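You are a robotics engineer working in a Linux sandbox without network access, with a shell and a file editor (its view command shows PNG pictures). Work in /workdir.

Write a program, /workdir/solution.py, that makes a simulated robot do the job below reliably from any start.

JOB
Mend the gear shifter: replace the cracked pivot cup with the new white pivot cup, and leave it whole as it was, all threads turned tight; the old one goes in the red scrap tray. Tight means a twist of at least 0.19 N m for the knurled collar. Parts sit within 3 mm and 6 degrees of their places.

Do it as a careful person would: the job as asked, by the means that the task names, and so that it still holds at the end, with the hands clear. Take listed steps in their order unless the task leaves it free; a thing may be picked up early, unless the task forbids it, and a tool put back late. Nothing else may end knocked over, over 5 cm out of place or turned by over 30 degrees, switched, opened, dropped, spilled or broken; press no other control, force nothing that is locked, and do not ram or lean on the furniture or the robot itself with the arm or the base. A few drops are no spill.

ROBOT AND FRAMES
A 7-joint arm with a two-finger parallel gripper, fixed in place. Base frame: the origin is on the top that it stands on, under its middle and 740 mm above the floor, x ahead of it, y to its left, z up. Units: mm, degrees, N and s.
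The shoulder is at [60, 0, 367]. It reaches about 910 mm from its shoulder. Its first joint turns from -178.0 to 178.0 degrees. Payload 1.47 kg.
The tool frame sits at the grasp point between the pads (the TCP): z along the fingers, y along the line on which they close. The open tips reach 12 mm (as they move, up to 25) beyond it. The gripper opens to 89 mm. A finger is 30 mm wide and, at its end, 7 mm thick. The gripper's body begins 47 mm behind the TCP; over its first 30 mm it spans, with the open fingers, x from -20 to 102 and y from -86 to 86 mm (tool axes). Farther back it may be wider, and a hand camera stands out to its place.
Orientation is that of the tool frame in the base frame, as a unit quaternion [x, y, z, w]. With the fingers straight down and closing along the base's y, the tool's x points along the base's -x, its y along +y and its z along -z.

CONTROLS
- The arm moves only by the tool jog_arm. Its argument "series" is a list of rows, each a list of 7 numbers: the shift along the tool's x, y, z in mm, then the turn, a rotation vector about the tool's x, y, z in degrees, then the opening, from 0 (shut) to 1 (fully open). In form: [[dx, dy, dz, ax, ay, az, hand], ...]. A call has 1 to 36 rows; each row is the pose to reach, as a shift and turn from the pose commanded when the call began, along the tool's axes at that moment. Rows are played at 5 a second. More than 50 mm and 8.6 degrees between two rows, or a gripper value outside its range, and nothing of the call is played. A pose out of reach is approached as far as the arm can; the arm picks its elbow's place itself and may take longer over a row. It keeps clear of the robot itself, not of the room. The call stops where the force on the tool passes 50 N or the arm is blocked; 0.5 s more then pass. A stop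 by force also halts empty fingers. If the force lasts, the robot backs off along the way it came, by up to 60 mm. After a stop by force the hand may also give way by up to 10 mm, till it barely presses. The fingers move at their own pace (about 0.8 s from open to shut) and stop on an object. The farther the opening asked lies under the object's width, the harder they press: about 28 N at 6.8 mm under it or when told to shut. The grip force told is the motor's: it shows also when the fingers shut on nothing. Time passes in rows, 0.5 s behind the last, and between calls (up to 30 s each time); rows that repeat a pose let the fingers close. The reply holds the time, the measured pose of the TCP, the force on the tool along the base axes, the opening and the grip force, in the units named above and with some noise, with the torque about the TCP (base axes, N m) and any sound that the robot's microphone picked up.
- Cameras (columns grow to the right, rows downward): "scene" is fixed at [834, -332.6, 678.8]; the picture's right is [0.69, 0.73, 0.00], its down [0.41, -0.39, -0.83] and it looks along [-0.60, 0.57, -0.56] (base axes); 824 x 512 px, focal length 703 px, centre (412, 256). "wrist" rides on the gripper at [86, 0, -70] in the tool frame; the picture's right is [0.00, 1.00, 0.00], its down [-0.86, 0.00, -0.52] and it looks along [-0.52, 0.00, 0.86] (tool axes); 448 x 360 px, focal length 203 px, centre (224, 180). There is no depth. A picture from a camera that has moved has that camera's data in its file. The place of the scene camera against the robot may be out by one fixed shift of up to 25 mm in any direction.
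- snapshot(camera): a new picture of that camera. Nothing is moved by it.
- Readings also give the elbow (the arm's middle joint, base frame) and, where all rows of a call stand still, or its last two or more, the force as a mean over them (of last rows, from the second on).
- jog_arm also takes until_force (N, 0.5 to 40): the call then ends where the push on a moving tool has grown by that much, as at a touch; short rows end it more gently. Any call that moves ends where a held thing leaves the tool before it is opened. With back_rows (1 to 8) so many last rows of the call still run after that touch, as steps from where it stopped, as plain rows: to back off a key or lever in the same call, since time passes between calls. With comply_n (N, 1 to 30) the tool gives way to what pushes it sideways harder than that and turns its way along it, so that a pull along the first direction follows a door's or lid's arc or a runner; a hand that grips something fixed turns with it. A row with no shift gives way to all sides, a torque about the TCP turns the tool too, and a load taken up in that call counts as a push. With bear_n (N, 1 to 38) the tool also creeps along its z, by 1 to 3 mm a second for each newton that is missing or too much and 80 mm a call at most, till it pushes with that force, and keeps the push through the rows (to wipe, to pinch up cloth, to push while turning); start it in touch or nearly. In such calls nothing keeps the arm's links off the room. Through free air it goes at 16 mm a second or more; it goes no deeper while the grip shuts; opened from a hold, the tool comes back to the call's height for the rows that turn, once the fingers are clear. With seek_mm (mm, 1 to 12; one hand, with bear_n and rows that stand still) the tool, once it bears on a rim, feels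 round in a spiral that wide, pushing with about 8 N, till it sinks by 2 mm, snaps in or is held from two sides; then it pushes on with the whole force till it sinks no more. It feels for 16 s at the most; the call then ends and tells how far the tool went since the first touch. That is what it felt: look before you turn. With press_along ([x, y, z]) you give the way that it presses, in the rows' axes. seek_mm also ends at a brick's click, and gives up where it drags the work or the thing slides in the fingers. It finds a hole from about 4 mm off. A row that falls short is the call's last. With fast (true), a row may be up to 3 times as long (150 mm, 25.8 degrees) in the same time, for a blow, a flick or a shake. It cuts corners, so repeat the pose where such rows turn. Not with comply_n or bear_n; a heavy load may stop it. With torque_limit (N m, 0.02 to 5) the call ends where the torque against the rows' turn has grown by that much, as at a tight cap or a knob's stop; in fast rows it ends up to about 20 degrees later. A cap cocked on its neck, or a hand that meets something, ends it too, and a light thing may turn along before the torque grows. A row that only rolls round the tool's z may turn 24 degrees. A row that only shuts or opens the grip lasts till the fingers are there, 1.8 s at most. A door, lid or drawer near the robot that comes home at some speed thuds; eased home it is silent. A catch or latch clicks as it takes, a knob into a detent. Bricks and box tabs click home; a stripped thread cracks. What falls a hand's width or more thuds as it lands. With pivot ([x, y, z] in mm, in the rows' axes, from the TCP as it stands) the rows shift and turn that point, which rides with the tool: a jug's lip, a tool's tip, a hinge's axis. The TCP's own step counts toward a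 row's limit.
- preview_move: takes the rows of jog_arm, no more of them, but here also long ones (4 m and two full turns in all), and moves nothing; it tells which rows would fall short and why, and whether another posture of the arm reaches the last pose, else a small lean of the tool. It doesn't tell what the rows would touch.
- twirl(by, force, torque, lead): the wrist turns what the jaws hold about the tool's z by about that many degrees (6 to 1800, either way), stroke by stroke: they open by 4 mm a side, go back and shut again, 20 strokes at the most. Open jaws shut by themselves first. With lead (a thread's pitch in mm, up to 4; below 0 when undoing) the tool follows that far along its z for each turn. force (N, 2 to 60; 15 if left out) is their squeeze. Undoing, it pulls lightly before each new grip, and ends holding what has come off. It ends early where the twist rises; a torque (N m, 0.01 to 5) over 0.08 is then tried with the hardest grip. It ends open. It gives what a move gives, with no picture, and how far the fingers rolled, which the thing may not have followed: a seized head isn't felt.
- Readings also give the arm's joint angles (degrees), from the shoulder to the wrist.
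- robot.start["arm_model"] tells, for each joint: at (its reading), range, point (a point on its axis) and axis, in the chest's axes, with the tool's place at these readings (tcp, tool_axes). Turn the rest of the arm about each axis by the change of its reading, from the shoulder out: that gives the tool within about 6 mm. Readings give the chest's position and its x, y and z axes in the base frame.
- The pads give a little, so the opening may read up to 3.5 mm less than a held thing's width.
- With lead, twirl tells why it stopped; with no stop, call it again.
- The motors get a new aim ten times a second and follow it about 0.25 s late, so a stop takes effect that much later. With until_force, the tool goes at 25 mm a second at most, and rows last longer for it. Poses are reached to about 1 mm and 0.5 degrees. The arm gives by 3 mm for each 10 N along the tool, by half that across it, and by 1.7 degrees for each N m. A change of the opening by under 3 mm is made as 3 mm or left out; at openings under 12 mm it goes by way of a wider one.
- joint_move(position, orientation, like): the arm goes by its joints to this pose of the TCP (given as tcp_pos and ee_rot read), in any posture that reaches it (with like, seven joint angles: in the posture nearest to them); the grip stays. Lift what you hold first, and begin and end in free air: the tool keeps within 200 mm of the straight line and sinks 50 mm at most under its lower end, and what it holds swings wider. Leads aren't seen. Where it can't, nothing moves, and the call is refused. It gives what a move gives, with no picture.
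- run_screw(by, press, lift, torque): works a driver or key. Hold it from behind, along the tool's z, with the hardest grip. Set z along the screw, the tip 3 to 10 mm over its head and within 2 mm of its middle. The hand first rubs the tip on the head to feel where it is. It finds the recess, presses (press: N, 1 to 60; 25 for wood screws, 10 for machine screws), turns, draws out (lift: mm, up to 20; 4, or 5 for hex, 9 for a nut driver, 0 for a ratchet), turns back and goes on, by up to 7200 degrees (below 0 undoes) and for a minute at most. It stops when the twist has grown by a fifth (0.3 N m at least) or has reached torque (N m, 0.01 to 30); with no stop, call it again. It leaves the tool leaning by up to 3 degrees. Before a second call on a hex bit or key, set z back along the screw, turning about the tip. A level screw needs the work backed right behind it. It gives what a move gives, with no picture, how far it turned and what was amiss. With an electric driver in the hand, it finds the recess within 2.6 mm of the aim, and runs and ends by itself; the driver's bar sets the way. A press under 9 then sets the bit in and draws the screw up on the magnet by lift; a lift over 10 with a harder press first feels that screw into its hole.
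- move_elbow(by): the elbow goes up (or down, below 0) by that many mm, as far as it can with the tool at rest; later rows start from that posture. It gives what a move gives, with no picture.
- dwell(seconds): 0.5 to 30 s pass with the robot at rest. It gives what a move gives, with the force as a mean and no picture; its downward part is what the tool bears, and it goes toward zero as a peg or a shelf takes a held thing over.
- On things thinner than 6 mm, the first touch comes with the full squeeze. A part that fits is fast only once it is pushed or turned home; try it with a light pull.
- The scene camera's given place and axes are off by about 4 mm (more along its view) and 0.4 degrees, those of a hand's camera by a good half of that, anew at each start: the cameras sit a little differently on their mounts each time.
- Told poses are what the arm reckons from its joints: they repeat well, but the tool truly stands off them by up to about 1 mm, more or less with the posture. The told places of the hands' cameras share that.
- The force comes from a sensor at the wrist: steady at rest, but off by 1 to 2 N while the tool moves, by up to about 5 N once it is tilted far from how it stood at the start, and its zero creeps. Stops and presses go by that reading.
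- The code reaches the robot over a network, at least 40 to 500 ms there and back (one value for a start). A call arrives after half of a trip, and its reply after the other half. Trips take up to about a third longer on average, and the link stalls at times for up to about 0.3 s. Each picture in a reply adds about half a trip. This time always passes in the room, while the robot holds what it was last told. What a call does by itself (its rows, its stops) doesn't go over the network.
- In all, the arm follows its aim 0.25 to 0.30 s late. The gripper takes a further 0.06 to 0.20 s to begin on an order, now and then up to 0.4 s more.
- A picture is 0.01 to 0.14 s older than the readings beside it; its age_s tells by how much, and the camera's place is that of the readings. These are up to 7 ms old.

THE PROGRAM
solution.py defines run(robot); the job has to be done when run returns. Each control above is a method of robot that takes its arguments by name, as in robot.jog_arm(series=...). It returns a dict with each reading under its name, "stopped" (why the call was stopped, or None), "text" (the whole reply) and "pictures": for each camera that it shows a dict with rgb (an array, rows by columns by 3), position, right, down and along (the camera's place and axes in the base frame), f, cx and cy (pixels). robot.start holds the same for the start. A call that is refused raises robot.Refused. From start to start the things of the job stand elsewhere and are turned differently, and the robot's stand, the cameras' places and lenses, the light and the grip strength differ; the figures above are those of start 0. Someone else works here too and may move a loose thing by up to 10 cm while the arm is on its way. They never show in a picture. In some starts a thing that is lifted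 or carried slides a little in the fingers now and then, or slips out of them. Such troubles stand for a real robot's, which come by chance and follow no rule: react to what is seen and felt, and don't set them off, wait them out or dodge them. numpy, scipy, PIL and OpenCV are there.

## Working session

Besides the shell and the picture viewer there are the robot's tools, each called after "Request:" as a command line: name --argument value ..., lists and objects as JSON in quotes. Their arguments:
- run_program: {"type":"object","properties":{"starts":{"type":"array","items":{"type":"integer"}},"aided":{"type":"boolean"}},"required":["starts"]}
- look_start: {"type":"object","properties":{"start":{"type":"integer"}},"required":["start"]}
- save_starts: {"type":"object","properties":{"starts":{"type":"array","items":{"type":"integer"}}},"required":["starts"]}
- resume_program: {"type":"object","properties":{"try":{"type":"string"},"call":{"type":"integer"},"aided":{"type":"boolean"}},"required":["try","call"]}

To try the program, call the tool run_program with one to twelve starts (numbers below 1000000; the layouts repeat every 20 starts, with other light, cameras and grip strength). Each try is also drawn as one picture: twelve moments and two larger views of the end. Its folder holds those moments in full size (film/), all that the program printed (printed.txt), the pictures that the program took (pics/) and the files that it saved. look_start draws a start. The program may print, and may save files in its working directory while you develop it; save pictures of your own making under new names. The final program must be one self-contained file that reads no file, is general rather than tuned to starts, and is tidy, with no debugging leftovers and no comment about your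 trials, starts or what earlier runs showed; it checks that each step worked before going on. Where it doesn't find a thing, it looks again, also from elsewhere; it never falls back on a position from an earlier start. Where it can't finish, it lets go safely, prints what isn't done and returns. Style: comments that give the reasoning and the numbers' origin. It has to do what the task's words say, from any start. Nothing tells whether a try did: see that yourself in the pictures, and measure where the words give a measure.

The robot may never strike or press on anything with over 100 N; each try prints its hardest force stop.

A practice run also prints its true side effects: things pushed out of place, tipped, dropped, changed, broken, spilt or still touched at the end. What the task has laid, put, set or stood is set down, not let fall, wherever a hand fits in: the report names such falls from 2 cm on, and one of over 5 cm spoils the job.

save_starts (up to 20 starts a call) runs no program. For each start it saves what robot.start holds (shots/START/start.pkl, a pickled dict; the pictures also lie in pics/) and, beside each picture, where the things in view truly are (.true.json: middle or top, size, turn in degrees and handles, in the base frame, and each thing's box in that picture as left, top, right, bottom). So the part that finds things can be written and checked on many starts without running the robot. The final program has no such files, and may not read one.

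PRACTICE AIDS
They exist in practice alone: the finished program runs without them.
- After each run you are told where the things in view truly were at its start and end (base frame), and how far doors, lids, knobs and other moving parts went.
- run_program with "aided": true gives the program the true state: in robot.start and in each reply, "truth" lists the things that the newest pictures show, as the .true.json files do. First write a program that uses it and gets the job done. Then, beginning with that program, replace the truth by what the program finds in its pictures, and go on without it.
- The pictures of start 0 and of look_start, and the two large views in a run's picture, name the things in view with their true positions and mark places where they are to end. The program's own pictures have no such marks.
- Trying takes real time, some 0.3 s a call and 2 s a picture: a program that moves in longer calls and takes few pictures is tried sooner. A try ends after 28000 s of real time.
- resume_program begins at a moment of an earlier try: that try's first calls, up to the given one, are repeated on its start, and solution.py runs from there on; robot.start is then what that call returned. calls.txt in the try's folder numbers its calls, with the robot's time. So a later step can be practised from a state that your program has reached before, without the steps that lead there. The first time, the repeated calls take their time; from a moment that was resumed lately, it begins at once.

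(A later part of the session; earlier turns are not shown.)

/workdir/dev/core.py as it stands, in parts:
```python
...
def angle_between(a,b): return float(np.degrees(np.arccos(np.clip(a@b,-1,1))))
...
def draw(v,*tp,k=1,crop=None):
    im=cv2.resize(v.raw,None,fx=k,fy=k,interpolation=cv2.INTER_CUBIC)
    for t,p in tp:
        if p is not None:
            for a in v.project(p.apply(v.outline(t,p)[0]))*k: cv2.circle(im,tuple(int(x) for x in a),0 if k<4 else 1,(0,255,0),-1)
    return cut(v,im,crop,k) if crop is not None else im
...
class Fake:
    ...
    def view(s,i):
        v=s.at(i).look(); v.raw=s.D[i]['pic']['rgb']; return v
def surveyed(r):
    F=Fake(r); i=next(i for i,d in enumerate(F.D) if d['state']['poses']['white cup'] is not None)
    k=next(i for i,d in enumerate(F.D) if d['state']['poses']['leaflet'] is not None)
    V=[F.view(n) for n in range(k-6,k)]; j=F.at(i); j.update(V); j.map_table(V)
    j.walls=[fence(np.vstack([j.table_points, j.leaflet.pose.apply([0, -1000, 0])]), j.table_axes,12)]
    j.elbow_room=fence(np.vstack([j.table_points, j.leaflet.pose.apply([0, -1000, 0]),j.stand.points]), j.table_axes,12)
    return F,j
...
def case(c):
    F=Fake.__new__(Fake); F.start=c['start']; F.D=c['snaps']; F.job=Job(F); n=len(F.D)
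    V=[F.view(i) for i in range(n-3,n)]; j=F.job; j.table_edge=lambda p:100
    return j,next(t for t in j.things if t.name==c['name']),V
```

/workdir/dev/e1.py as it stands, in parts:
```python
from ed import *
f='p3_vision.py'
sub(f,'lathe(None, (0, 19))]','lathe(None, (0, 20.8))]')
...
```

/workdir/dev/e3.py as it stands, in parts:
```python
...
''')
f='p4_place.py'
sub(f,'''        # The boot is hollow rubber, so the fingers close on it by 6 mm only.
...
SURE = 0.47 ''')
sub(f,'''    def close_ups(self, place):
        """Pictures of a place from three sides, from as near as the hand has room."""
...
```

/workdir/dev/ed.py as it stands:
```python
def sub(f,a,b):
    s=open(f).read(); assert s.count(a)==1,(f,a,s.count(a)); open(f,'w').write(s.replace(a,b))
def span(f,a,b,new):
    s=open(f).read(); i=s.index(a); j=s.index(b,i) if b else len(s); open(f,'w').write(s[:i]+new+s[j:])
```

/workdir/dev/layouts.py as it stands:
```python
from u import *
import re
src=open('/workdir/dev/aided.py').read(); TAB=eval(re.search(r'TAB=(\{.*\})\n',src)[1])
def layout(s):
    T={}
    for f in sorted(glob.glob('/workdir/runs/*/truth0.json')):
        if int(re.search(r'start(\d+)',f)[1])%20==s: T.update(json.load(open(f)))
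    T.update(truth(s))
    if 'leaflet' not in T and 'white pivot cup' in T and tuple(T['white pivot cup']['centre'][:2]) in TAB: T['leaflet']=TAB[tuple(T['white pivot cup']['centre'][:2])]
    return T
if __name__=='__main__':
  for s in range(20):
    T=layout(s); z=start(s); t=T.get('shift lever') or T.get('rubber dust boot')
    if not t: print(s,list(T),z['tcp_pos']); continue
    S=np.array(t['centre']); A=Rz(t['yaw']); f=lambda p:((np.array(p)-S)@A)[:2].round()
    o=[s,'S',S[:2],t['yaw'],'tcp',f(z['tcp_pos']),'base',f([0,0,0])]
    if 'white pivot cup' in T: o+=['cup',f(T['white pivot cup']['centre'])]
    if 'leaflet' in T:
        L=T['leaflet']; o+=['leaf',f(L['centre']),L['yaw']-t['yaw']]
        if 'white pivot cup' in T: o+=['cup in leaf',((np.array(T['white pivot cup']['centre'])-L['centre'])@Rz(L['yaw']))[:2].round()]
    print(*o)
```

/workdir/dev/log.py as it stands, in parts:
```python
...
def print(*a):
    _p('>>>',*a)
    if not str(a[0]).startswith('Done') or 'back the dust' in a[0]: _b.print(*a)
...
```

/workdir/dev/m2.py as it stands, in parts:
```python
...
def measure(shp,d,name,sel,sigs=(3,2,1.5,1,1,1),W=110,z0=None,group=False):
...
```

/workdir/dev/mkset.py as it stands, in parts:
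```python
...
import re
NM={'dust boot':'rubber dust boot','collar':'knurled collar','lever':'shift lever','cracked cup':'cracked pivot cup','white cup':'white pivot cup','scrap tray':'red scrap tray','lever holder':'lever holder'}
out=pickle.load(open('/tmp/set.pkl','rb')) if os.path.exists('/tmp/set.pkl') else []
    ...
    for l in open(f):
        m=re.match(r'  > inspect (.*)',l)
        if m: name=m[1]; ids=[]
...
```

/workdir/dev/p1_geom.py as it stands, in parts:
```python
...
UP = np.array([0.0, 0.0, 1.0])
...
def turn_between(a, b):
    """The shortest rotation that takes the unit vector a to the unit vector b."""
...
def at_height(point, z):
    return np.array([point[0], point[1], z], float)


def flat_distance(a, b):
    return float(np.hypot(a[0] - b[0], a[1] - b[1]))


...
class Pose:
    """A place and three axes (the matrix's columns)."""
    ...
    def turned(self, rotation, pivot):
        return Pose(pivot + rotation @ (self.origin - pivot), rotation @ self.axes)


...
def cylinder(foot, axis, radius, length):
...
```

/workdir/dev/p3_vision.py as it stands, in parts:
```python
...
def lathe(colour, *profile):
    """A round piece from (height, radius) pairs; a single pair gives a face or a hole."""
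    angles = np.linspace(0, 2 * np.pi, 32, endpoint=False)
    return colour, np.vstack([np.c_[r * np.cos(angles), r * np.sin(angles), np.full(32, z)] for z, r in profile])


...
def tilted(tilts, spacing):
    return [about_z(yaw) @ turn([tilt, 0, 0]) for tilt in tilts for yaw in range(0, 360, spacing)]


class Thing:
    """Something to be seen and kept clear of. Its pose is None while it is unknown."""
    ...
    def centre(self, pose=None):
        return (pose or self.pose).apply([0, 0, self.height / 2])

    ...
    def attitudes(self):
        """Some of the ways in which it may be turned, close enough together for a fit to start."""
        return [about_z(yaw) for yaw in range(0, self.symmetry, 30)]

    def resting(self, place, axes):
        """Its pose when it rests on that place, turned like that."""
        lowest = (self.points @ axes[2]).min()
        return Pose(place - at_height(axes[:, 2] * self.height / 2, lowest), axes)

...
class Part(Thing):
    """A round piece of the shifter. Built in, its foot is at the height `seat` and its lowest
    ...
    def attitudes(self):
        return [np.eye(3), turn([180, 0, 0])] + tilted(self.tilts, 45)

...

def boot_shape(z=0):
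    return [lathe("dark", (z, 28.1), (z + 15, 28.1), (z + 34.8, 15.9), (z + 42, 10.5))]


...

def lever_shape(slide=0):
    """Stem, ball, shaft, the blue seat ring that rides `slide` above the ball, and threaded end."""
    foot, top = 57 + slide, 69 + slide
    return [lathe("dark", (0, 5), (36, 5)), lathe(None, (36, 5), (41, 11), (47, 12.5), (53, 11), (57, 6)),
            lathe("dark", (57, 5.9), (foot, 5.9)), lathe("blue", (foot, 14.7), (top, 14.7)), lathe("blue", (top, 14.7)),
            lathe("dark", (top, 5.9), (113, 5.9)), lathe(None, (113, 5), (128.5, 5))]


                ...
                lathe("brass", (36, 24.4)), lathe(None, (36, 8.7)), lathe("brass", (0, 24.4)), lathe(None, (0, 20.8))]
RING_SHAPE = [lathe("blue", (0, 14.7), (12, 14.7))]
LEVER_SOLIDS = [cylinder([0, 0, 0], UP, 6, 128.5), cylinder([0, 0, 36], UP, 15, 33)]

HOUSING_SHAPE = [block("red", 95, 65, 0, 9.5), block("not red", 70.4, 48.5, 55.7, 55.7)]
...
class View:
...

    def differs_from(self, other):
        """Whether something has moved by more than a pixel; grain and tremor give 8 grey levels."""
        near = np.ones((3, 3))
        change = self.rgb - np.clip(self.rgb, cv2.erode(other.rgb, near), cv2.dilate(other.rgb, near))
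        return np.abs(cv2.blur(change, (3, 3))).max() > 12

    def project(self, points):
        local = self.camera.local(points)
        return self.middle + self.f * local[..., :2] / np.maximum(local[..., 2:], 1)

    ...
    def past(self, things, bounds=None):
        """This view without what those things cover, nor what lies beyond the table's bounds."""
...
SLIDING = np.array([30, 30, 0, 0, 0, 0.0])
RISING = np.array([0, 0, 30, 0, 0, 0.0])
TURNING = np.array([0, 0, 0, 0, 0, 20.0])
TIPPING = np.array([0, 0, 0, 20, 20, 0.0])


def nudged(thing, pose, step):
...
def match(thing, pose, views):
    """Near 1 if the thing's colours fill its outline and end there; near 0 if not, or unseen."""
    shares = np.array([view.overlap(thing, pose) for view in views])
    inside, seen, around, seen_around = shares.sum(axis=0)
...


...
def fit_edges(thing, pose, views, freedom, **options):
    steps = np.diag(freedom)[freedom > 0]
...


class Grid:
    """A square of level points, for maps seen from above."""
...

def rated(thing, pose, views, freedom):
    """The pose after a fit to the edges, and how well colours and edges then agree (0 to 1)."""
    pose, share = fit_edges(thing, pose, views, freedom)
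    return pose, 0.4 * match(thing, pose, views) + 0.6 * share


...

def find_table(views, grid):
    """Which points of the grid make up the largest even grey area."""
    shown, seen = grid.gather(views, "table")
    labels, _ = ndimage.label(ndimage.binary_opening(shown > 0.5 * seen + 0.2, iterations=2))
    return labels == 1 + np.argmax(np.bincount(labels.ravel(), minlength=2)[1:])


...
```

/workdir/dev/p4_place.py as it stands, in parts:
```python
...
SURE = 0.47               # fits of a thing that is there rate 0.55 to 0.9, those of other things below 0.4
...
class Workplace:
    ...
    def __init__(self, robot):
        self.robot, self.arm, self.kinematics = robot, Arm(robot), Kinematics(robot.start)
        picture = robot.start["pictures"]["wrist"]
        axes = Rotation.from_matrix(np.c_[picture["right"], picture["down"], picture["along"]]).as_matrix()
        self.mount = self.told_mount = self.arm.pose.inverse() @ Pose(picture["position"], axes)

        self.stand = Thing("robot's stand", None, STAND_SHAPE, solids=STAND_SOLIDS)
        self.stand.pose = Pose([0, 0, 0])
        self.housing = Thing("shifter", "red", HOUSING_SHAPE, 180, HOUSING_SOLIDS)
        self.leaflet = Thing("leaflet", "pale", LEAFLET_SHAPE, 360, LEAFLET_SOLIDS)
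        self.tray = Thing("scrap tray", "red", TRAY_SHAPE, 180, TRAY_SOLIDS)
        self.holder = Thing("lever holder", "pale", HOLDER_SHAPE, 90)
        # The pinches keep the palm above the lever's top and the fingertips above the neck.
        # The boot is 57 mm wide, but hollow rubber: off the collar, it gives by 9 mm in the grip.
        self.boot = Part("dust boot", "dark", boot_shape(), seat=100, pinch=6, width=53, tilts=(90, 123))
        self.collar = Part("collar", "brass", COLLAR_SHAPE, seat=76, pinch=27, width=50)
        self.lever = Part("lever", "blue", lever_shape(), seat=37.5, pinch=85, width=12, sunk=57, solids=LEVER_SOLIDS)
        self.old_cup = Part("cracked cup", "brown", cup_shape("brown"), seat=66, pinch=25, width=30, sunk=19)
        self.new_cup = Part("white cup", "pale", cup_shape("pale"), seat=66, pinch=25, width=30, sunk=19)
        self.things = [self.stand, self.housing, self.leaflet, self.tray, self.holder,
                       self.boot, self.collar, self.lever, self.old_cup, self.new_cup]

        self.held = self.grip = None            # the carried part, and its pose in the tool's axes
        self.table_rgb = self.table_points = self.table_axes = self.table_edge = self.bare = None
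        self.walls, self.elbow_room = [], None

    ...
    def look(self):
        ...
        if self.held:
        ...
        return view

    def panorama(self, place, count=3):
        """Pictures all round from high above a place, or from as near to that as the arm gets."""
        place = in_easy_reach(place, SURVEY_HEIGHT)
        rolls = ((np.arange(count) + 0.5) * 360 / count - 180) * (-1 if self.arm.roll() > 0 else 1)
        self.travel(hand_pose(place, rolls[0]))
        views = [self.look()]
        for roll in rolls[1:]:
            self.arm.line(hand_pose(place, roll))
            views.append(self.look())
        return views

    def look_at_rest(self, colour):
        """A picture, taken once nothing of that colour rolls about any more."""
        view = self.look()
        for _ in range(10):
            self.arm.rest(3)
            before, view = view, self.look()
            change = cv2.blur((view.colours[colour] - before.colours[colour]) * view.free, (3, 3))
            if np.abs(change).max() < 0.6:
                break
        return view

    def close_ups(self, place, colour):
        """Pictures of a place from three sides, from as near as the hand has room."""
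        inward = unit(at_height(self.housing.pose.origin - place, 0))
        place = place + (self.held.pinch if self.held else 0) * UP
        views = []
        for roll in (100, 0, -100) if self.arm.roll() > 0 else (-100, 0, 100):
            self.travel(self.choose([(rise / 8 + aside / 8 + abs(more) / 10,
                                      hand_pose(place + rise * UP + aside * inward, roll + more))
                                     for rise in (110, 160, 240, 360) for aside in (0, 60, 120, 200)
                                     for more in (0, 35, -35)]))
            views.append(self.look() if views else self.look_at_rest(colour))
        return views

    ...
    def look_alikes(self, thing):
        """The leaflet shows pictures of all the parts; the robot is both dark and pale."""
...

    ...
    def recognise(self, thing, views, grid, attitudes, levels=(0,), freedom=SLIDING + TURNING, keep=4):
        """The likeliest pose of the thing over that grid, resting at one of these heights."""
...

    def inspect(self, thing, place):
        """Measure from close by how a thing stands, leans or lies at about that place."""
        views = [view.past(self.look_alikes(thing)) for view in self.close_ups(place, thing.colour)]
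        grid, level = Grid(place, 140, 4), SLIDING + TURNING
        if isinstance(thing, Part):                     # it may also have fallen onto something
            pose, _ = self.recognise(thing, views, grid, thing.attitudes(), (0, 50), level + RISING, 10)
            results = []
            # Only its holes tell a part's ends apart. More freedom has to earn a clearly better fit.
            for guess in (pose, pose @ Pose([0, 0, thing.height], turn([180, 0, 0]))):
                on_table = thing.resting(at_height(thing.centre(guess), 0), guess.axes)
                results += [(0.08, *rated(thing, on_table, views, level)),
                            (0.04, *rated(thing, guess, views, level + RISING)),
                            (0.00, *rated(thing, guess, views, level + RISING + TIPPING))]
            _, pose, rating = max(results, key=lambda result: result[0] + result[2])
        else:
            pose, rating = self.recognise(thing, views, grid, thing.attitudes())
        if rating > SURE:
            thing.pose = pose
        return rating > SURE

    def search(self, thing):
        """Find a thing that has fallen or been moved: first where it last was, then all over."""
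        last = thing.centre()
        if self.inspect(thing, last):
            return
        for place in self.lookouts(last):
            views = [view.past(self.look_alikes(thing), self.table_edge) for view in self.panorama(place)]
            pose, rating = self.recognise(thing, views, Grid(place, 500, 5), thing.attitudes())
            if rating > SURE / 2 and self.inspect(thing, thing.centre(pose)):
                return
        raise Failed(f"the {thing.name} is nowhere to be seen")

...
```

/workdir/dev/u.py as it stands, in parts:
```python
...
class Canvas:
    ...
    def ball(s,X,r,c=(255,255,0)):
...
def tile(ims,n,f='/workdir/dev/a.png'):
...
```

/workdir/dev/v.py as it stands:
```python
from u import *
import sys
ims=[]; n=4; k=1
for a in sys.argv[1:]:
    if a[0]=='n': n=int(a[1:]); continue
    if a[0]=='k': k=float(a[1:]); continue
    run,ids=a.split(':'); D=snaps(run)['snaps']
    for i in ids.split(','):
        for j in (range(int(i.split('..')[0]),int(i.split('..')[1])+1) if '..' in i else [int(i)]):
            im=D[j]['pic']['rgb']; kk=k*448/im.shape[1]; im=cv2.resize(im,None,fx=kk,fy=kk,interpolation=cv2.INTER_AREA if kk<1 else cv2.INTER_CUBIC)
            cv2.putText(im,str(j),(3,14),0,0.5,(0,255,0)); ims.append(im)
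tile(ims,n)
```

View /workdir/dev/a.png

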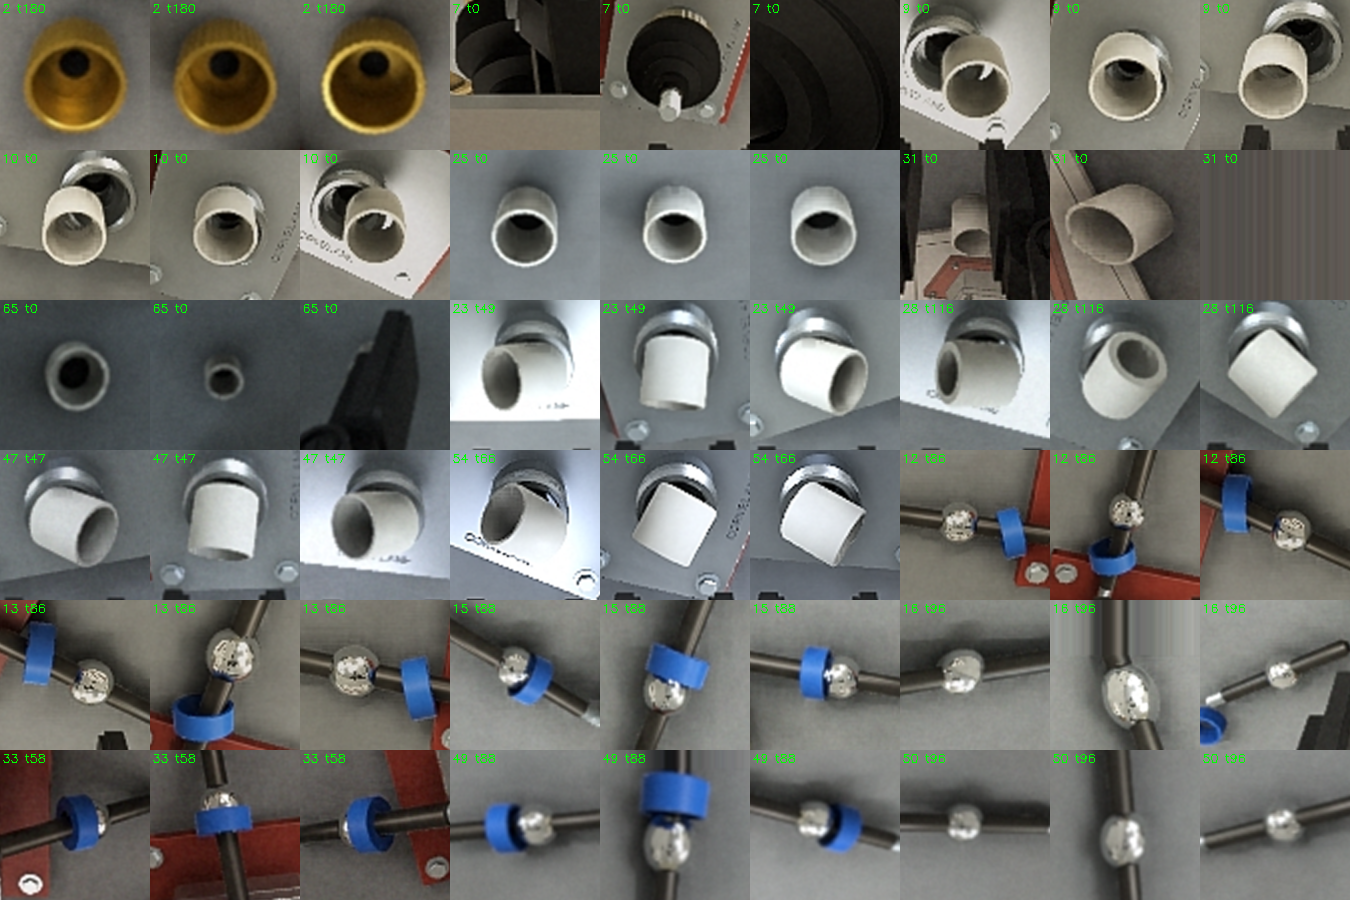

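```bash
cd /workdir/dev; sed -n 257,335p ../runs/017_start145/log.txt | cut -c1-260; python3 v.py n4 k1 017_start145:27..34
```

```text
  > pick lever
#164 jog_a  t 338.9 [469.9, 210.6, 171.0] yaw -153 lean -0 -0 F [-0.03, -0.29, -0.02] Tz 0.0 w 33.2 0.1 q [26, 12, 1, 130, 0, 38, 0]
   PLAN ([199.6, 189.1, 109.0], 'roll 0', [0.0, 0.0, 0.0]) tight 7 0.4s
   PLAN [218, 0] tight 0 0.1s
#165 jog_a  t 342.7 [199.1, 188.8, 218.0] yaw -127 lean -0 0 F [0.1, 0.2, 0.2] Tz 0.0 w 33.2 0.1 q [45, -42, 11, 171, 9, 51, -7]
#166 joint  t 343.8 [199.4, 189.0, 218.0] yaw -127 lean 0 -0 F [-0.4, -0.3, 0.2] Tz 0.0 w 33.2 0.1 q [52, -42, 1, 171, 1, 51, -1]
#167 jog_a  t 345.0 [199.8, 189.3, 183.8] yaw -127 lean 0 -0 F [0.0, -0.3, -0.1] Tz 0.0 w 33.2 0.0 q [52, -35, 1, 174, 1, 41, -1]
#168 snap 26 wrist
   FIT lever 1 views [199.7, 189.6, 4.0] tilt 0.0 yaw 27 q 0.63
#169 jog_a  t 346.3 [199.6, 189.0, 183.9] yaw -127 lean 0 0 F [0.0, -0.3, 0.1] Tz 0.0 w 33.2 0.1 q [52, -35, 1, 174, 1, 41, -1]
#170 jog_a {'until_force': 4} t 350.0 [199.7, 189.6, 109.0] yaw -127 lean 0 -0 F [-0.4, -0.2, 0.5] Tz 0.0 w 33.2 0.0 q [52, -12, 2, 176, 2, 16, -1]
#171 snap 27 wrist
   FIT lever 1 views [199.4, 188.9, 4.0] tilt 0.0 yaw 27 q 0.64
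#172 jog_a  t 351.3 [199.3, 188.7, 109.1] yaw -127 lean 0 0 F [-0.3, -0.2, 0.5] Tz 0.0 w 33.2 0.1 q [52, -12, 2, 176, 2, 16, -1]
#173 jog_a  t 352.9 [199.3, 188.7, 109.1] yaw -127 lean 0 0 F [-0.08, -0.19, 0.53] Tz 0.0 w 12.0 28.0 q [52, -12, 2, 176, 2, 16, -1]
#174 jog_a {'until_force': 15} t 356.2 [198.9, 188.9, 170.1] yaw -127 lean 0 0 F [-0.4, -0.4, -1.5] Tz -0.01 w 11.5 28.0 q [52, -32, 2, 175, 2, 37, -1]
   PLAN ([470.0, 210.1, 142.5], 'roll 0', [0.0, 0.0, 0.0]) tight 0 0.0s
   PLAN [260, 0] tight 0 0.1s
#175 jog_a  t 360.4 [469.9, 210.4, 229.8] yaw -153 lean -0 -0 F [0.0, 0.0, -1.3] Tz 0.0 w 11.5 28.3 q [34, 6, -7, 127, 1, 47, -1]
#176 joint  t 361.6 [469.2, 210.1, 229.6] yaw -153 lean -0 0 F [-0.6, -0.1, -1.4] Tz -0.01 w 11.5 28.2 q [34, 6, -7, 127, 1, 47, -1]
#177 jog_a  t 362.6 [469.8, 210.3, 225.2] yaw -153 lean -0 0 F [-0.4, -0.5, -1.2] Tz 0.0 w 11.5 27.5 q [34, 6, -7, 128, 1, 46, -1]
  > lower
#178 jog_a  t 363.5 [469.7, 210.2, 225.3] yaw -153 lean -0 0 F [-0.32, -0.42, -1.09] Tz 0.0 w 11.5 27.8 q [34, 6, -7, 128, 1, 46, -1]
#179 jog_a {'until_force': 4} t 369.2 [470.0, 209.9, 168.9] yaw -153 lean -0 0 F [-0.4, -0.3, 0.3] Tz 0.0 w 11.5 27.8 q [34, 13, -7, 130, 2, 37, -2] stopped in row 25: the force on the tool changed by as much as was asked; the commanded pose now lies on the r
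#180 jog_a {'bear_n': 8, 'seek_mm': 6} t 386.5 [467.5, 207.8, 167.7] yaw -150 lean 0 1 F [-1.75, -0.86, 6.38] Tz 0.0 w 12.0 28.2 q [32, 12, -5, 132, 2, 36, -5] the tool went since the first touch: [-2.7, -2.3, -1.3]
#181 jog_a {'until_force': 4} t 387.8 [467.7, 208.2, 167.7] yaw -150 lean 0 1 F [0.0, -0.4, 0.8] Tz 0.0 w 12.0 28.3 q [32, 12, -5, 132, 2, 36, -5] stopped in row 3: the force on the tool changed by as much as was asked; the commanded pose now lies on the ro
>>> Attempt 1 failed: the lever caught on its way down.
  > regroup
#182 jog_a {'until_force': 15} t 391.1 [467.1, 207.8, 227.4] yaw -150 lean 0 1 F [-0.5, -0.1, -1.5] Tz 0.0 w 12.0 27.5 q [32, 5, -5, 129, 1, 45, -4]
  > park
   PLAN ([200.0, 190.1, 109.0], 'roll 0', [0.0, 0.0, 0.0]) tight 6 0.4s
   PLAN ([200.0, 190.1, 109.0], 'roll 0', [0.0, 0.0, 0.0]) tight 6 0.4s
   PLAN [263, 0] tight 0 0.1s
#183 jog_a  t 395.7 [199.7, 189.4, 189.7] yaw -126 lean -0 0 F [-0.2, 0.1, -1.2] Tz -0.01 w 12.0 28.1 q [48, -36, 7, 173, 6, 43, -4]
#184 joint  t 396.8 [200.4, 189.8, 189.9] yaw -126 lean 0 0 F [-0.3, -0.3, -1.2] Tz 0.0 w 12.0 27.7 q [53, -36, 1, 173, 1, 43, -1]
#185 snap 28 wrist
      T white pivot cup [470.0, 210.0, 81.0] 117.0 0 [66.0, 95.0]
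      T shift lever [201.0, 191.0, 124.0] -156.0 0 [60.0, 188.0]
      T blue seat ring [201.0, 191.0, 123.0] -156.0 1 [116.0, 129.0]
   FIT lever holder 1 views [199.9, 190.4, 0.0] tilt 0.0 yaw -0 q 0.75
  > lower
#186 jog_a  t 398.1 [199.4, 190.5, 190.5] yaw -126 lean -0 0 F [-0.2, -0.6, -1.2] Tz 0.01 w 12.0 27.5 q [53, -36, 2, 173, 1, 43, -1]
#187 jog_a {'until_force': 4} t 403.7 [200.1, 191.0, 134.1] yaw -126 lean -0 0 F [-0.3, -0.5, 0.8] Tz 0.01 w 12.0 28.1 q [52, -20, 2, 176, 1, 24, -1] stopped in row 25: the force on the tool changed by as much as was asked; the commanded pose now lies on the r
#188 jog_a {'bear_n': 8, 'seek_mm': 6} t 421.2 [205.4, 189.7, 131.9] yaw -127 lean 1 -0 F [-0.66, -1.17, 6.53] Tz -0.01 w 12.0 27.7 q [52, -19, 1, 175, 2, 24, -3] the tool went since the first touch: [5.1, -1.2, -2.3]
#189 jog_a {'until_force': 4} t 422.4 [204.7, 189.1, 132.1] yaw -127 lean 1 -0 F [-0.5, 0.6, -1.4] Tz 0.0 w 12.0 27.9 q [52, -19, 1, 175, 2, 24, -3] stopped in row 2: the force on the tool changed by as much as was asked; the commanded pose now lies on the ro
>>> Attempt 2 failed: the lever caught on its way down.
  > regroup
#190 jog_a {'until_force': 15} t 425.6 [204.4, 189.2, 191.4] yaw -127 lean 1 -0 F [-0.6, -0.1, -1.3] Tz 0.0 w 12.0 28.6 q [51, -36, 1, 172, 2, 43, -2]
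  > park
   PLAN ([199.9, 190.4, 109.0], 'roll 0', [0.0, 0.0, 0.0]) tight 6 0.4s
   PLAN ([199.9, 190.4, 109.0], 'roll 0', [0.0, 0.0, 0.0]) tight 6 0.4s
   PLAN [192, 0] tight 0 0.0s
#191 jog_a  t 427.8 [198.7, 189.3, 189.3] yaw -126 lean -0 -0 F [-0.2, -0.3, -1.2] Tz 0.0 w 12.0 28.0 q [52, -36, 3, 173, 2, 43, -1]
#192 joint  t 428.8 [199.5, 190.5, 190.0] yaw -126 lean -0 -0 F [-0.3, -0.2, -1.2] Tz 0.0 w 12.0 28.4 q [54, -36, 0, 173, 0, 43, 0]
#193 snap 29 wrist
      T shift lever [199.0, 191.0, 126.0] -158.0 2 [62.0, 191.0]
      T blue seat ring [199.0, 191.0, 125.0] -157.0 2 [119.0, 132.0]
      T lever holder [201.0, 190.0, 20.0] -179.0 0 [0.0, 40.0]
   FIT lever holder 1 views [201.3, 190.0, 0.0] tilt 0.0 yaw 0 q 0.76
  > lower
#194 jog_a  t 430.1 [201.2, 189.3, 189.6] yaw -126 lean -0 -0 F [-0.3, -0.1, -1.2] Tz 0.0 w 12.0 28.3 q [53, -36, 0, 173, 0, 43, 0]
#195 jog_a {'until_force': 4} t 435.9 [201.5, 189.8, 131.9] yaw -126 lean -0 -0 F [-0.5, 0.0, 0.4] Tz 0.0 w 12.0 28.4 q [53, -20, 0, 176, 0, 24, 0] stopped in row 25: the force on the tool changed by as much as was asked; the commanded pose now lies on the r
#196 jog_a {'bear_n': 8, 'seek_mm': 6} t 453.0 [205.2, 188.2, 129.2] yaw -126 lean 0 0 F [-1.18, -0.52, 6.7] Tz -0.01 w 12.0 28.2 q [52, -19, 0, 176, 1, 22, -2] the tool went since the first touch: [3.2, -2.2, -2.6]
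#197 jog_a {'until_force': 4} t 454.2 [204.9, 187.8, 129.2] yaw -126 lean 0 0 F [-1.2, 1.1, 0.5] Tz -0.01 w 12.0 27.7 q [53, -19, 0, 176, 1, 22, -3] stopped in row 2: the force on the tool changed by as much as was asked; the commanded pose now lies on the ro
  > let_go lever
#198 jog_a  t 455.7 [205.5, 186.2, 129.0] yaw -126 lean 0 0 F [-0.53, 0.04, 0.52] Tz -0.01 w 33.2 0.1 q [52, -19, 0, 176, 0, 23, -2]
#199 jog_a  t 457.5 [205.0, 186.8, 189.9] yaw -126 lean -0 0 F [-0.3, -0.2, 0.3] Tz 0.0 w 33.2 0.1 q [52, -36, 0, 173, 0, 43, -2]
#200 snap 30 wrist
      T shift lever [201.0, 189.0, 68.0] -157.0 0 [4.0, 133.0]
      T blue seat ring [201.0, 189.0, 67.0] -156.0 1 [61.0, 73.0]
   FIT lever 1 views [200.9, 190.0, 4.0] tilt 0.0 yaw 27 q 0.65
  > pick lever
#201 jog_a  t 459.0 [204.9, 186.4, 189.5] yaw -126 lean 0 0 F [-0.46, -0.35, 0.0] Tz 0.0 w 33.2 0.1 q [52, -36, 0, 173, 0, 43, -2]
   PLAN ([200.9, 190.0, 109.0], 'roll 0', [0.0, 0.0, 0.0]) tight 6 0.3s
   PLAN [224, 0] tight 0 0.0s
#202 jog_a  t 460.9 [200.3, 189.2, 224.2] yaw -127 lean -0 -0 F [-0.3, -0.4, 0.3] Tz 0.0 w 33.2 0.0 q [52, -42, 2, 170, 1, 53, -1]
#203 joint  t 461.9 [200.9, 189.9, 224.2] yaw -127 lean -0 -0 F [-0.4, -0.6, 0.2] Tz 0.0 w 33.2 0.0 q [52, -42, 1, 170, 1, 52, -1]
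#204 jog_a  t 463.0 [200.9, 189.9, 183.3] yaw -127 lean -0 -0 F [-0.7, 0.2, 0.0] Tz -0.01 w 33.2 0.1 q [52, -34, 2, 173, 1, 41, -1]
#205 snap 31 wrist
```

View /workdir/dev/a.png

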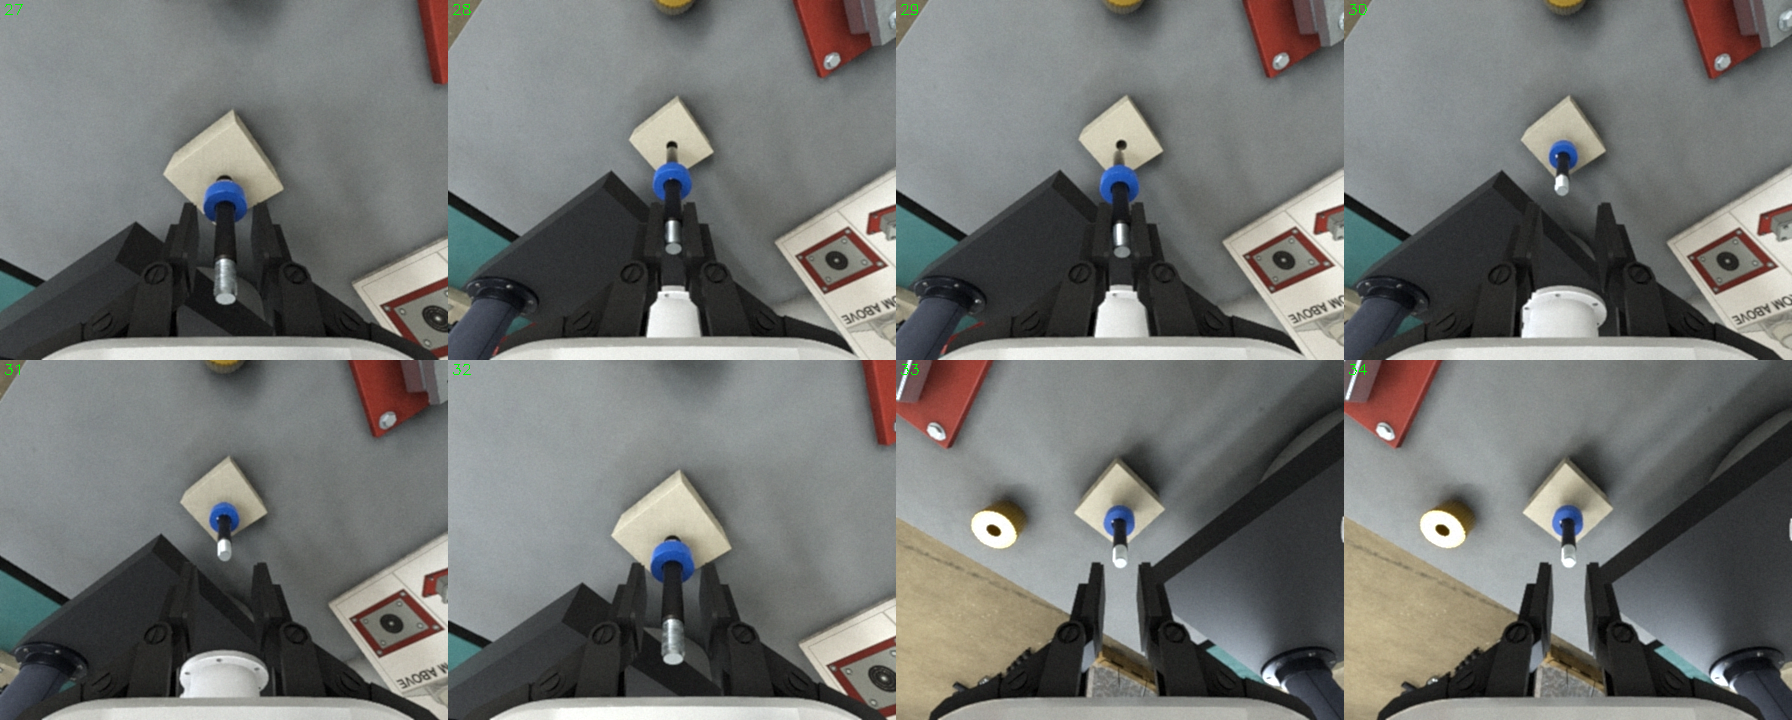

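```bash
cd /workdir/dev; cat > t14.py <<'E'
from core import *
import re
NM={'dust boot':'rubber dust boot','collar':'knurled collar','lever':'shift lever','cracked cup':'cracked pivot cup','white cup':'white pivot cup','scrap tray':'red scrap tray','lever holder':'lever holder'}
R=[]
for f in sorted(glob.glob('/workdir/runs/01[457]*/log.txt')):
    r=f.split('/')[-2]; L=open(f).read().split('\n'); pairs=[]; name=None; last=None; dw=False
    for l in L:
        m=re.match(r'  > inspect (.*)',l)
        if m: name=m[1]
        m=re.match(r'#\d+ (\S+) (\S+)',l)
        if m and m[1]=='snap':
            if dw: pairs.append((name,last,int(m[2])))
            last=int(m[2])
        if m: dw= m[1]=='dwell' and "'seconds': 3" in l
    if not pairs: continue
    F=Fake(r)
    for name,a,b in pairs:
        A,B=F.view(a),F.view(b); T=[[t['centre'] for t in F.D[i]['truth'] or [] if t['name']==NM[name]] for i in (a,b)]
        mv=np.linalg.norm(np.subtract(T[0][0],T[1][0])) if T[0] and T[1] else (-1 if not(T[0] or T[1]) else 99)
        near=np.ones((3,3)); ch=B.rgb-np.clip(B.rgb,cv2.erode(A.rgb,near),cv2.dilate(A.rgb,near)); ch=np.abs(cv2.blur(ch,(3,3))).max(-1)*B.free
        R.append((round(mv),int((ch>8).sum()),int((ch>12).sum()),int(ch.max()),r[4:],name,a))
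R.sort(); st=[x for x in R if x[0]<=0]; print(len(st),sorted(st,key=lambda x:-x[1])[:14]); print(*[x for x in R if x[0]>0],sep='\n')
E
python3 t14.py
```

```text
220 [(0, 122574, 116739, 43, 'start104', 'white cup', 59), (0, 117466, 110351, 35, 'start118', 'white cup', 41), (0, 116746, 110835, 35, 'start102', 'lever', 146), (0, 116114, 111716, 37, 'start102', 'lever', 50), (0, 114323, 107030, 36, 'start118', 'white cup', 42), (0, 112905, 96802, 40, 'start104', 'cracked cup', 32), (0, 109296, 101123, 34, 'start102', 'lever', 36), (0, 108848, 102685, 36, 'start109', 'dust boot', 52), (0, 107294, 93082, 36, 'start112', 'white cup', 85), (0, 106862, 95963, 28, 'start102', 'lever', 68), (0, 106612, 90590, 36, 'start112', 'white cup', 44), (0, 101798, 47151, 21, 'start102', 'lever', 89), (0, 101599, 84663, 30, 'start101', 'white cup', 45), (0, 101235, 75559, 24, 'start103', 'dust boot', 29)]
```

```bash
cd /workdir/dev; python3 - <<'E'
from ed import *
span('p3_vision.py','    def differs_from(','    def project(','')
span('p4_place.py','    def look_at_rest(','    def close_ups(','')
sub('p4_place.py','def close_ups(self, place, colour):','def close_ups(self, place):')
sub('p4_place.py','views.append(self.look() if views else self.look_at_rest(colour))','views.append(self.look())')

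sub('p3_vision.py','''def find_table(''','''def fit_any_way(part, centre, views):
    """The pose and rating of a part with its middle about there, in whatever attitude. Only its
    holes tell its ends apart, so the edges decide."""
    guesses = [Pose(centre - axes[:, 2] * part.height / 2, axes)
               for axes in tilted((0, 180), 360) + tilted((45, 90, 130), 45)]
    pose, _ = max((fit_edges(part, guess, views, ANYHOW, reaches=(6, 4, 3, 2, 1, 1)) for guess in guesses),
                  key=lambda fit: fit[1] + 0.02 * fit[0].axis[2])
    return settled(part, pose, views)


def fit_lever(ring_centre, views):
    """The same for the lever, whose ring may have slid along it; also returns that slide."""
    levers = {slide: Lever(slide) for slide in range(0, 41, 5)}
    guesses = [(slide, Pose(ring_centre - (63 + slide) * axes[:, 2], axes))
               for axes in tilted((0,), 360) + tilted((15, 35), 30) + tilted((60, 88), 10)
               for slide in ((0,) if axes[2, 2] > 0.6 else (0, 20, 40))]
    guesses.sort(key=lambda guess: -match(levers[guess[0]], guess[1], views))
    fits = [(slide, *rated(lever, pose @ Pose([0, 0, first - slide]), views, ANYHOW, reaches=(6, 4, 3, 2, 1, 1)))
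            for first, pose in guesses[:8] for slide, lever in levers.items() if pose.axis[2] < 0.6 or not slide]
    slide, pose, _ = max(fits, key=lambda fit: fit[2])
    return (*settled(levers[slide], pose, views), slide)


def settled(part, pose, views):
    """A part most likely stands straight, and on the table: more freedom has to earn a better fit."""
    results = [(0.0, *rated(part, pose, views, ANYHOW))]
    if abs(pose.axis[2]) > 0.99:
        straight = pose.turned(turn_between(pose.axis, np.sign(pose.axis[2]) * UP), part.centre(pose))
        on_table = part.resting(at_height(straight.origin, 0), straight.axes)
        results += [(0.03, *rated(part, straight, views, SLIDING + RISING)), (0.06, *rated(part, on_table, views, SLIDING))]
    return max(results, key=lambda result: result[0] + result[2])[1:]


def find_table(''')
sub('p3_vision.py','''def rated(thing, pose, views, freedom):''','''def rated(thing, pose, views, freedom, **options):''')
sub('p3_vision.py','''    pose, share = fit_edges(thing, pose, views, freedom)
''','''    pose, share = fit_edges(thing, pose, views, freedom, **options)
''')
sub('p3_vision.py','''TIPPING = np.array([0, 0, 0, 20, 20, 0.0])
''','''TIPPING = np.array([0, 0, 0, 20, 20, 0.0])
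ANYHOW = SLIDING + RISING + TURNING + TIPPING
''')
span('p3_vision.py','def lever_shape(','COLLAR_SHAPE','')
sub('p3_vision.py','''LEVER_SOLIDS = [cylinder([0, 0, 0], UP, 6, 128.5), cylinder([0, 0, 36], UP, 15, 33)]
''','')
sub('p3_vision.py','''RING_SHAPE = [lathe("blue", (0, 14.7), (12, 14.7))]''','''RING = Thing("seat ring", "blue", [lathe("blue", (0, 14.7), (12, 14.7))])''')
sub('p3_vision.py','''def boot_shape(''','''class Lever(Part):
    """Stem, ball, shaft and threaded end, with the blue seat ring `slide` above the ball."""

    def __init__(self, slide=0):
        foot, top = 57 + slide, 69 + slide
        shape = [lathe("dark", (0, 5), (36, 5)), lathe(None, (36, 5), (41, 11), (47, 12.5), (53, 11), (57, 6)),
                 lathe("dark", (57, 5.9), (foot, 5.9)), lathe("blue", (foot, 14.7), (top, 14.7)),
                 lathe("blue", (top, 14.7)), lathe("dark", (top, 5.9), (113, 5.9)), lathe(None, (113, 5), (128.5, 5))]
        solids = [cylinder([0, 0, 0], UP, 6, 128.5), cylinder([0, 0, 36], UP, 15, 33)]
        super().__init__("lever", "blue", shape, seat=37.5, pinch=85, width=12, sunk=57, solids=solids)


def boot_shape(''')
sub('p4_place.py','''Part("lever", "blue", lever_shape(), seat=37.5, pinch=85, width=12, sunk=57, solids=LEVER_SOLIDS)''','Lever()')
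span('p4_place.py','    def inspect(','    def search(','''    def measure(self, thing, views, place):
        """How a thing stands, leans or lies near that place, and the rating. A part may also have
        fallen onto something, or into the shifter's socket, where its colour stands out least."""
        grid = Grid(place, 140, 4)
        if not isinstance(thing, Part):
            return self.recognise(thing, views, grid, thing.attitudes())
        mark = RING if thing is self.lever else thing
        pose, _ = self.recognise(mark, views, grid, tilted((0,), 360) + tilted((90,), 120), (0, 35, 70, 100), SLIDING + RISING)
        centres = [mark.centre(pose)] if pose else []
        if flat_distance(place, self.housing.pose.origin) < 140:
            centres.append(at_height(self.housing.pose.origin, 95))
        fits = [fit_lever(centre, views) if thing is self.lever else fit_any_way(thing, centre, views) for centre in centres]
        return max(fits, key=lambda fit: fit[1], default=(None, 0))

    def inspect(self, thing, place):
        """Measure a thing from close by; again if it turns out to be off to one side."""
        for _ in range(3):
            views = [view.past(self.look_alikes(thing)) for view in self.close_ups(place)]
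            pose, rating, *slide = self.measure(thing, views, place)
            if rating < SURE / 2 or np.linalg.norm(thing.centre(pose) - place) < 30:
                break
            place = thing.centre(pose)
        if rating > SURE:
            thing.pose = pose
        return rating > SURE

''')
E
cat > t15.py <<'E'
from core import *
S=pickle.load(open('/tmp/set.pkl','rb'))
ids=eval(sys.argv[1])
for i in ids:
    c=S[i]; j,t,V=case(c); V=[v.past(j.look_alikes(t)) for v in V]; T=np.array(c['T']['centre']); t0=time.time()
    pl=np.mean([v.hand.origin for v in V],0); pl=t.centre() if flat_distance(t.centre(),pl)<130 else pl
    p,q,*sl=j.measure(t,V,pl)
    d=np.linalg.norm(t.centre(p)-T) if p else -1; tl=angle_between(p.axis,UP) if p else -1
    print(i,c['name'],'T',c['T']['tilt'],'off %.0f'%flat_distance(pl,T),'| tilt %.0f d %.1f q %.2f'%(tl,d,q),*sl,'%.0fs'%(time.time()-t0),'' if d<2.5 and abs(tl-c['T']['tilt'])<5 and q>SURE else '<<<<<',flush=True)
E
python3 t15.py "range(0,72,2)" > /tmp/a.txt 2>&1 & python3 t15.py "range(1,72,2)" > /tmp/b.txt 2>&1; wait; sort -n /tmp/a.txt /tmp/b.txt
```

```text
0 lever T 0 off 1 | tilt 0 d 1.0 q 0.65 0 2s 
1 collar T 90 off 101 | tilt 91 d 0.2 q 0.78 5s 
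2 collar T 180 off 1 | tilt 180 d 0.5 q 0.84 4s 
3 lever T 0 off 1 | tilt 0 d 0.7 q 0.65 0 2s 
4 cracked cup T 0 off 50 | tilt 0 d 0.6 q 0.70 3s 
5 white cup T 0 off 0 | tilt 0 d 0.5 q 0.76 2s 
6 collar T 0 off 183 | tilt 0 d 1.6 q 0.79 4s 
7 dust boot T 0 off 27 | tilt 0 d 0.9 q 0.80 2s 
8 dust boot T 180 off 62 | tilt 180 d 1.4 q 0.94 2s 
9 white cup T 0 off 14 | tilt 0 d 0.9 q 0.69 4s 
10 white cup T 0 off 1 | tilt 0 d 0.5 q 0.66 3s 
11 white cup T 90 off 1 | tilt 90 d 0.6 q 0.74 3s 
12 lever T 86 off 33 | tilt 88 d 3.7 q 0.51 25 7s <<<<<
13 lever T 86 off 22 | tilt 88 d 4.2 q 0.49 25 19s <<<<<
14 dust boot T 0 off 1 | tilt 0 d 0.4 q 0.93 2s 
15 lever T 88 off 63 | tilt 90 d 0.8 q 0.61 5 18s 
16 lever T 96 off 140 | tilt 80 d 102.4 q 0.24 40 5s <<<<<
17 lever T 96 off 140 | tilt 90 d 85.9 q 0.15 40 10s <<<<<
18 dust boot T 180 off 538 | tilt 134 d 1069.2 q 0.59 2s <<<<<
19 dust boot T 180 off 538 | tilt 41 d 1036.9 q 0.27 2s <<<<<
20 dust boot T 122 off 116 | tilt 55 d 6.5 q 0.68 3s <<<<<
21 dust boot T 122 off 71 | tilt 121 d 1.9 q 0.80 2s 
22 cracked cup T 0 off 20 | tilt 0 d 0.6 q 0.83 3s 
23 white cup T 49 off 4 | tilt 49 d 1.1 q 0.68 6s 
24 white cup T 49 off 3 | tilt 50 d 0.9 q 0.74 4s 
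25 white cup T 0 off 12 | tilt 0 d 1.1 q 0.82 3s 
26 white cup T 0 off 1 | tilt 0 d 1.2 q 0.83 3s 
27 dust boot T 0 off 9 | tilt 0 d 0.5 q 0.93 2s 
28 white cup T 116 off 4 | tilt 114 d 0.8 q 0.75 5s 
29 white cup T 116 off 2 | tilt 114 d 1.0 q 0.73 5s 
30 dust boot T 0 off 3 | tilt 0 d 0.4 q 0.92 3s 
31 white cup T 0 off 155 | tilt 0 d 1.1 q 0.73 6s 
32 white cup T 90 off 1 | tilt 90 d 0.5 q 0.87 4s 
33 lever T 58 off 6 | tilt 57 d 0.3 q 0.62 0 20s 
34 lever T 58 off 6 | tilt 58 d 0.4 q 0.59 0 19s 
35 dust boot T 122 off 190 | tilt 43 d 153.3 q 0.50 2s <<<<<
36 dust boot T 122 off 0 | tilt 121 d 0.5 q 0.85 2s 
37 dust boot T 122 off 73 | tilt 121 d 0.9 q 0.80 2s 
38 lever T 0 off 0 | tilt 0 d 0.4 q 0.69 0 2s 
39 cracked cup T 90 off 68 | tilt 89 d 0.9 q 0.71 2s 
40 cracked cup T 90 off 25 | tilt 88 d 0.9 q 0.80 2s 
41 dust boot T 122 off 118 | tilt 121 d 1.3 q 0.83 2s 
42 dust boot T 0 off 20 | tilt 0 d 0.2 q 0.93 2s 
43 dust boot T 122 off 156 | tilt 121 d 1.2 q 0.70 2s 
44 dust boot T 122 off 75 | tilt 121 d 0.4 q 0.72 1s 
45 dust boot T 0 off 9 | tilt 0 d 0.6 q 0.93 2s 
46 cracked cup T 0 off 27 | tilt 0 d 0.5 q 0.62 4s 
47 white cup T 47 off 4 | tilt 47 d 0.7 q 0.72 5s 
48 white cup T 47 off 4 | tilt 40 d 3.0 q 0.43 4s <<<<<
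49 lever T 88 off 112 | tilt 89 d 11.4 q 0.54 0 8s <<<<<
50 lever T 96 off 95 | tilt -1 d -1.0 q 0.00 0s <<<<<
51 lever T 96 off 95 | tilt -1 d -1.0 q 0.00 0s <<<<<
52 collar T 0 off 113 | tilt 0 d 0.9 q 0.88 6s 
53 cracked cup T 0 off 1 | tilt 0 d 0.7 q 0.84 3s 
54 white cup T 66 off 2 | tilt 66 d 0.5 q 0.74 6s 
55 white cup T 0 off 73 | tilt 0 d 1.1 q 0.83 3s 
56 cracked cup T 0 off 52 | tilt 0 d 0.9 q 0.63 2s 
57 lever T 0 off 1 | tilt 0 d 0.6 q 0.70 0 2s 
58 white cup T 0 off 77 | tilt 0 d 0.9 q 0.82 3s 
59 lever T 0 off 1 | tilt 0 d 0.9 q 0.69 0 2s 
60 lever T 0 off 1 | tilt 0 d 0.3 q 0.67 0 2s 
61 dust boot T 122 off 45 | tilt 119 d 1.2 q 0.79 3s 
62 dust boot T 0 off 20 | tilt 0 d 1.1 q 0.91 1s 
63 lever T 0 off 1 | tilt 0 d 0.3 q 0.64 0 2s 
64 cracked cup T 0 off 0 | tilt 0 d 0.5 q 0.62 2s 
65 white cup T 0 off 59 | tilt 0 d 0.8 q 0.71 2s 
66 white cup T 90 off 8 | tilt 89 d 0.5 q 0.78 2s 
67 white cup T 0 off 3 | tilt 0 d 0.6 q 0.84 3s 
68 lever T 0 off 1 | tilt 0 d 0.5 q 0.69 0 2s 
69 collar T 0 off 5 | tilt 0 d 0.7 q 0.81 3s 
70 collar T 0 off 82 | tilt 0 d 0.9 q 0.84 3s 
71 lever T 0 off 1 | tilt 0 d 0.8 q 0.64 0 2s 
```

```bash
cd /workdir/dev; cat > t16.py <<'E'
from core import *
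S=pickle.load(open('/tmp/set.pkl','rb')); ims=[]
for i in eval(sys.argv[1]):
    c=S[i]; j,t,V=case(c); V=[v.past(j.look_alikes(t)) for v in V]; T=np.array(c['T']['centre']); t0=time.time()
    pl=np.mean([v.hand.origin for v in V],0); pl=t.centre() if flat_distance(t.centre(),pl)<130 else pl
    p,q,*sl=j.measure(t,V,pl)
    if sl: t=sl[0] if isinstance(sl[0],Thing) else Lever(sl[0])
    for v in V:
        v.raw=(v.raw*(.6+.4*v.free[...,None])).astype(np.uint8)
        im=draw(v,(t,p),k=1.5,crop=t.centre(p)); cv2.putText(im,'%d q%.2f'%(i,q),(2,12),0,.4,(0,255,0)); ims.append(im)
tile(ims,6)
E
python3 t16.py 18,35,20,48,12,13,49,15
```

```text
(no output)
```

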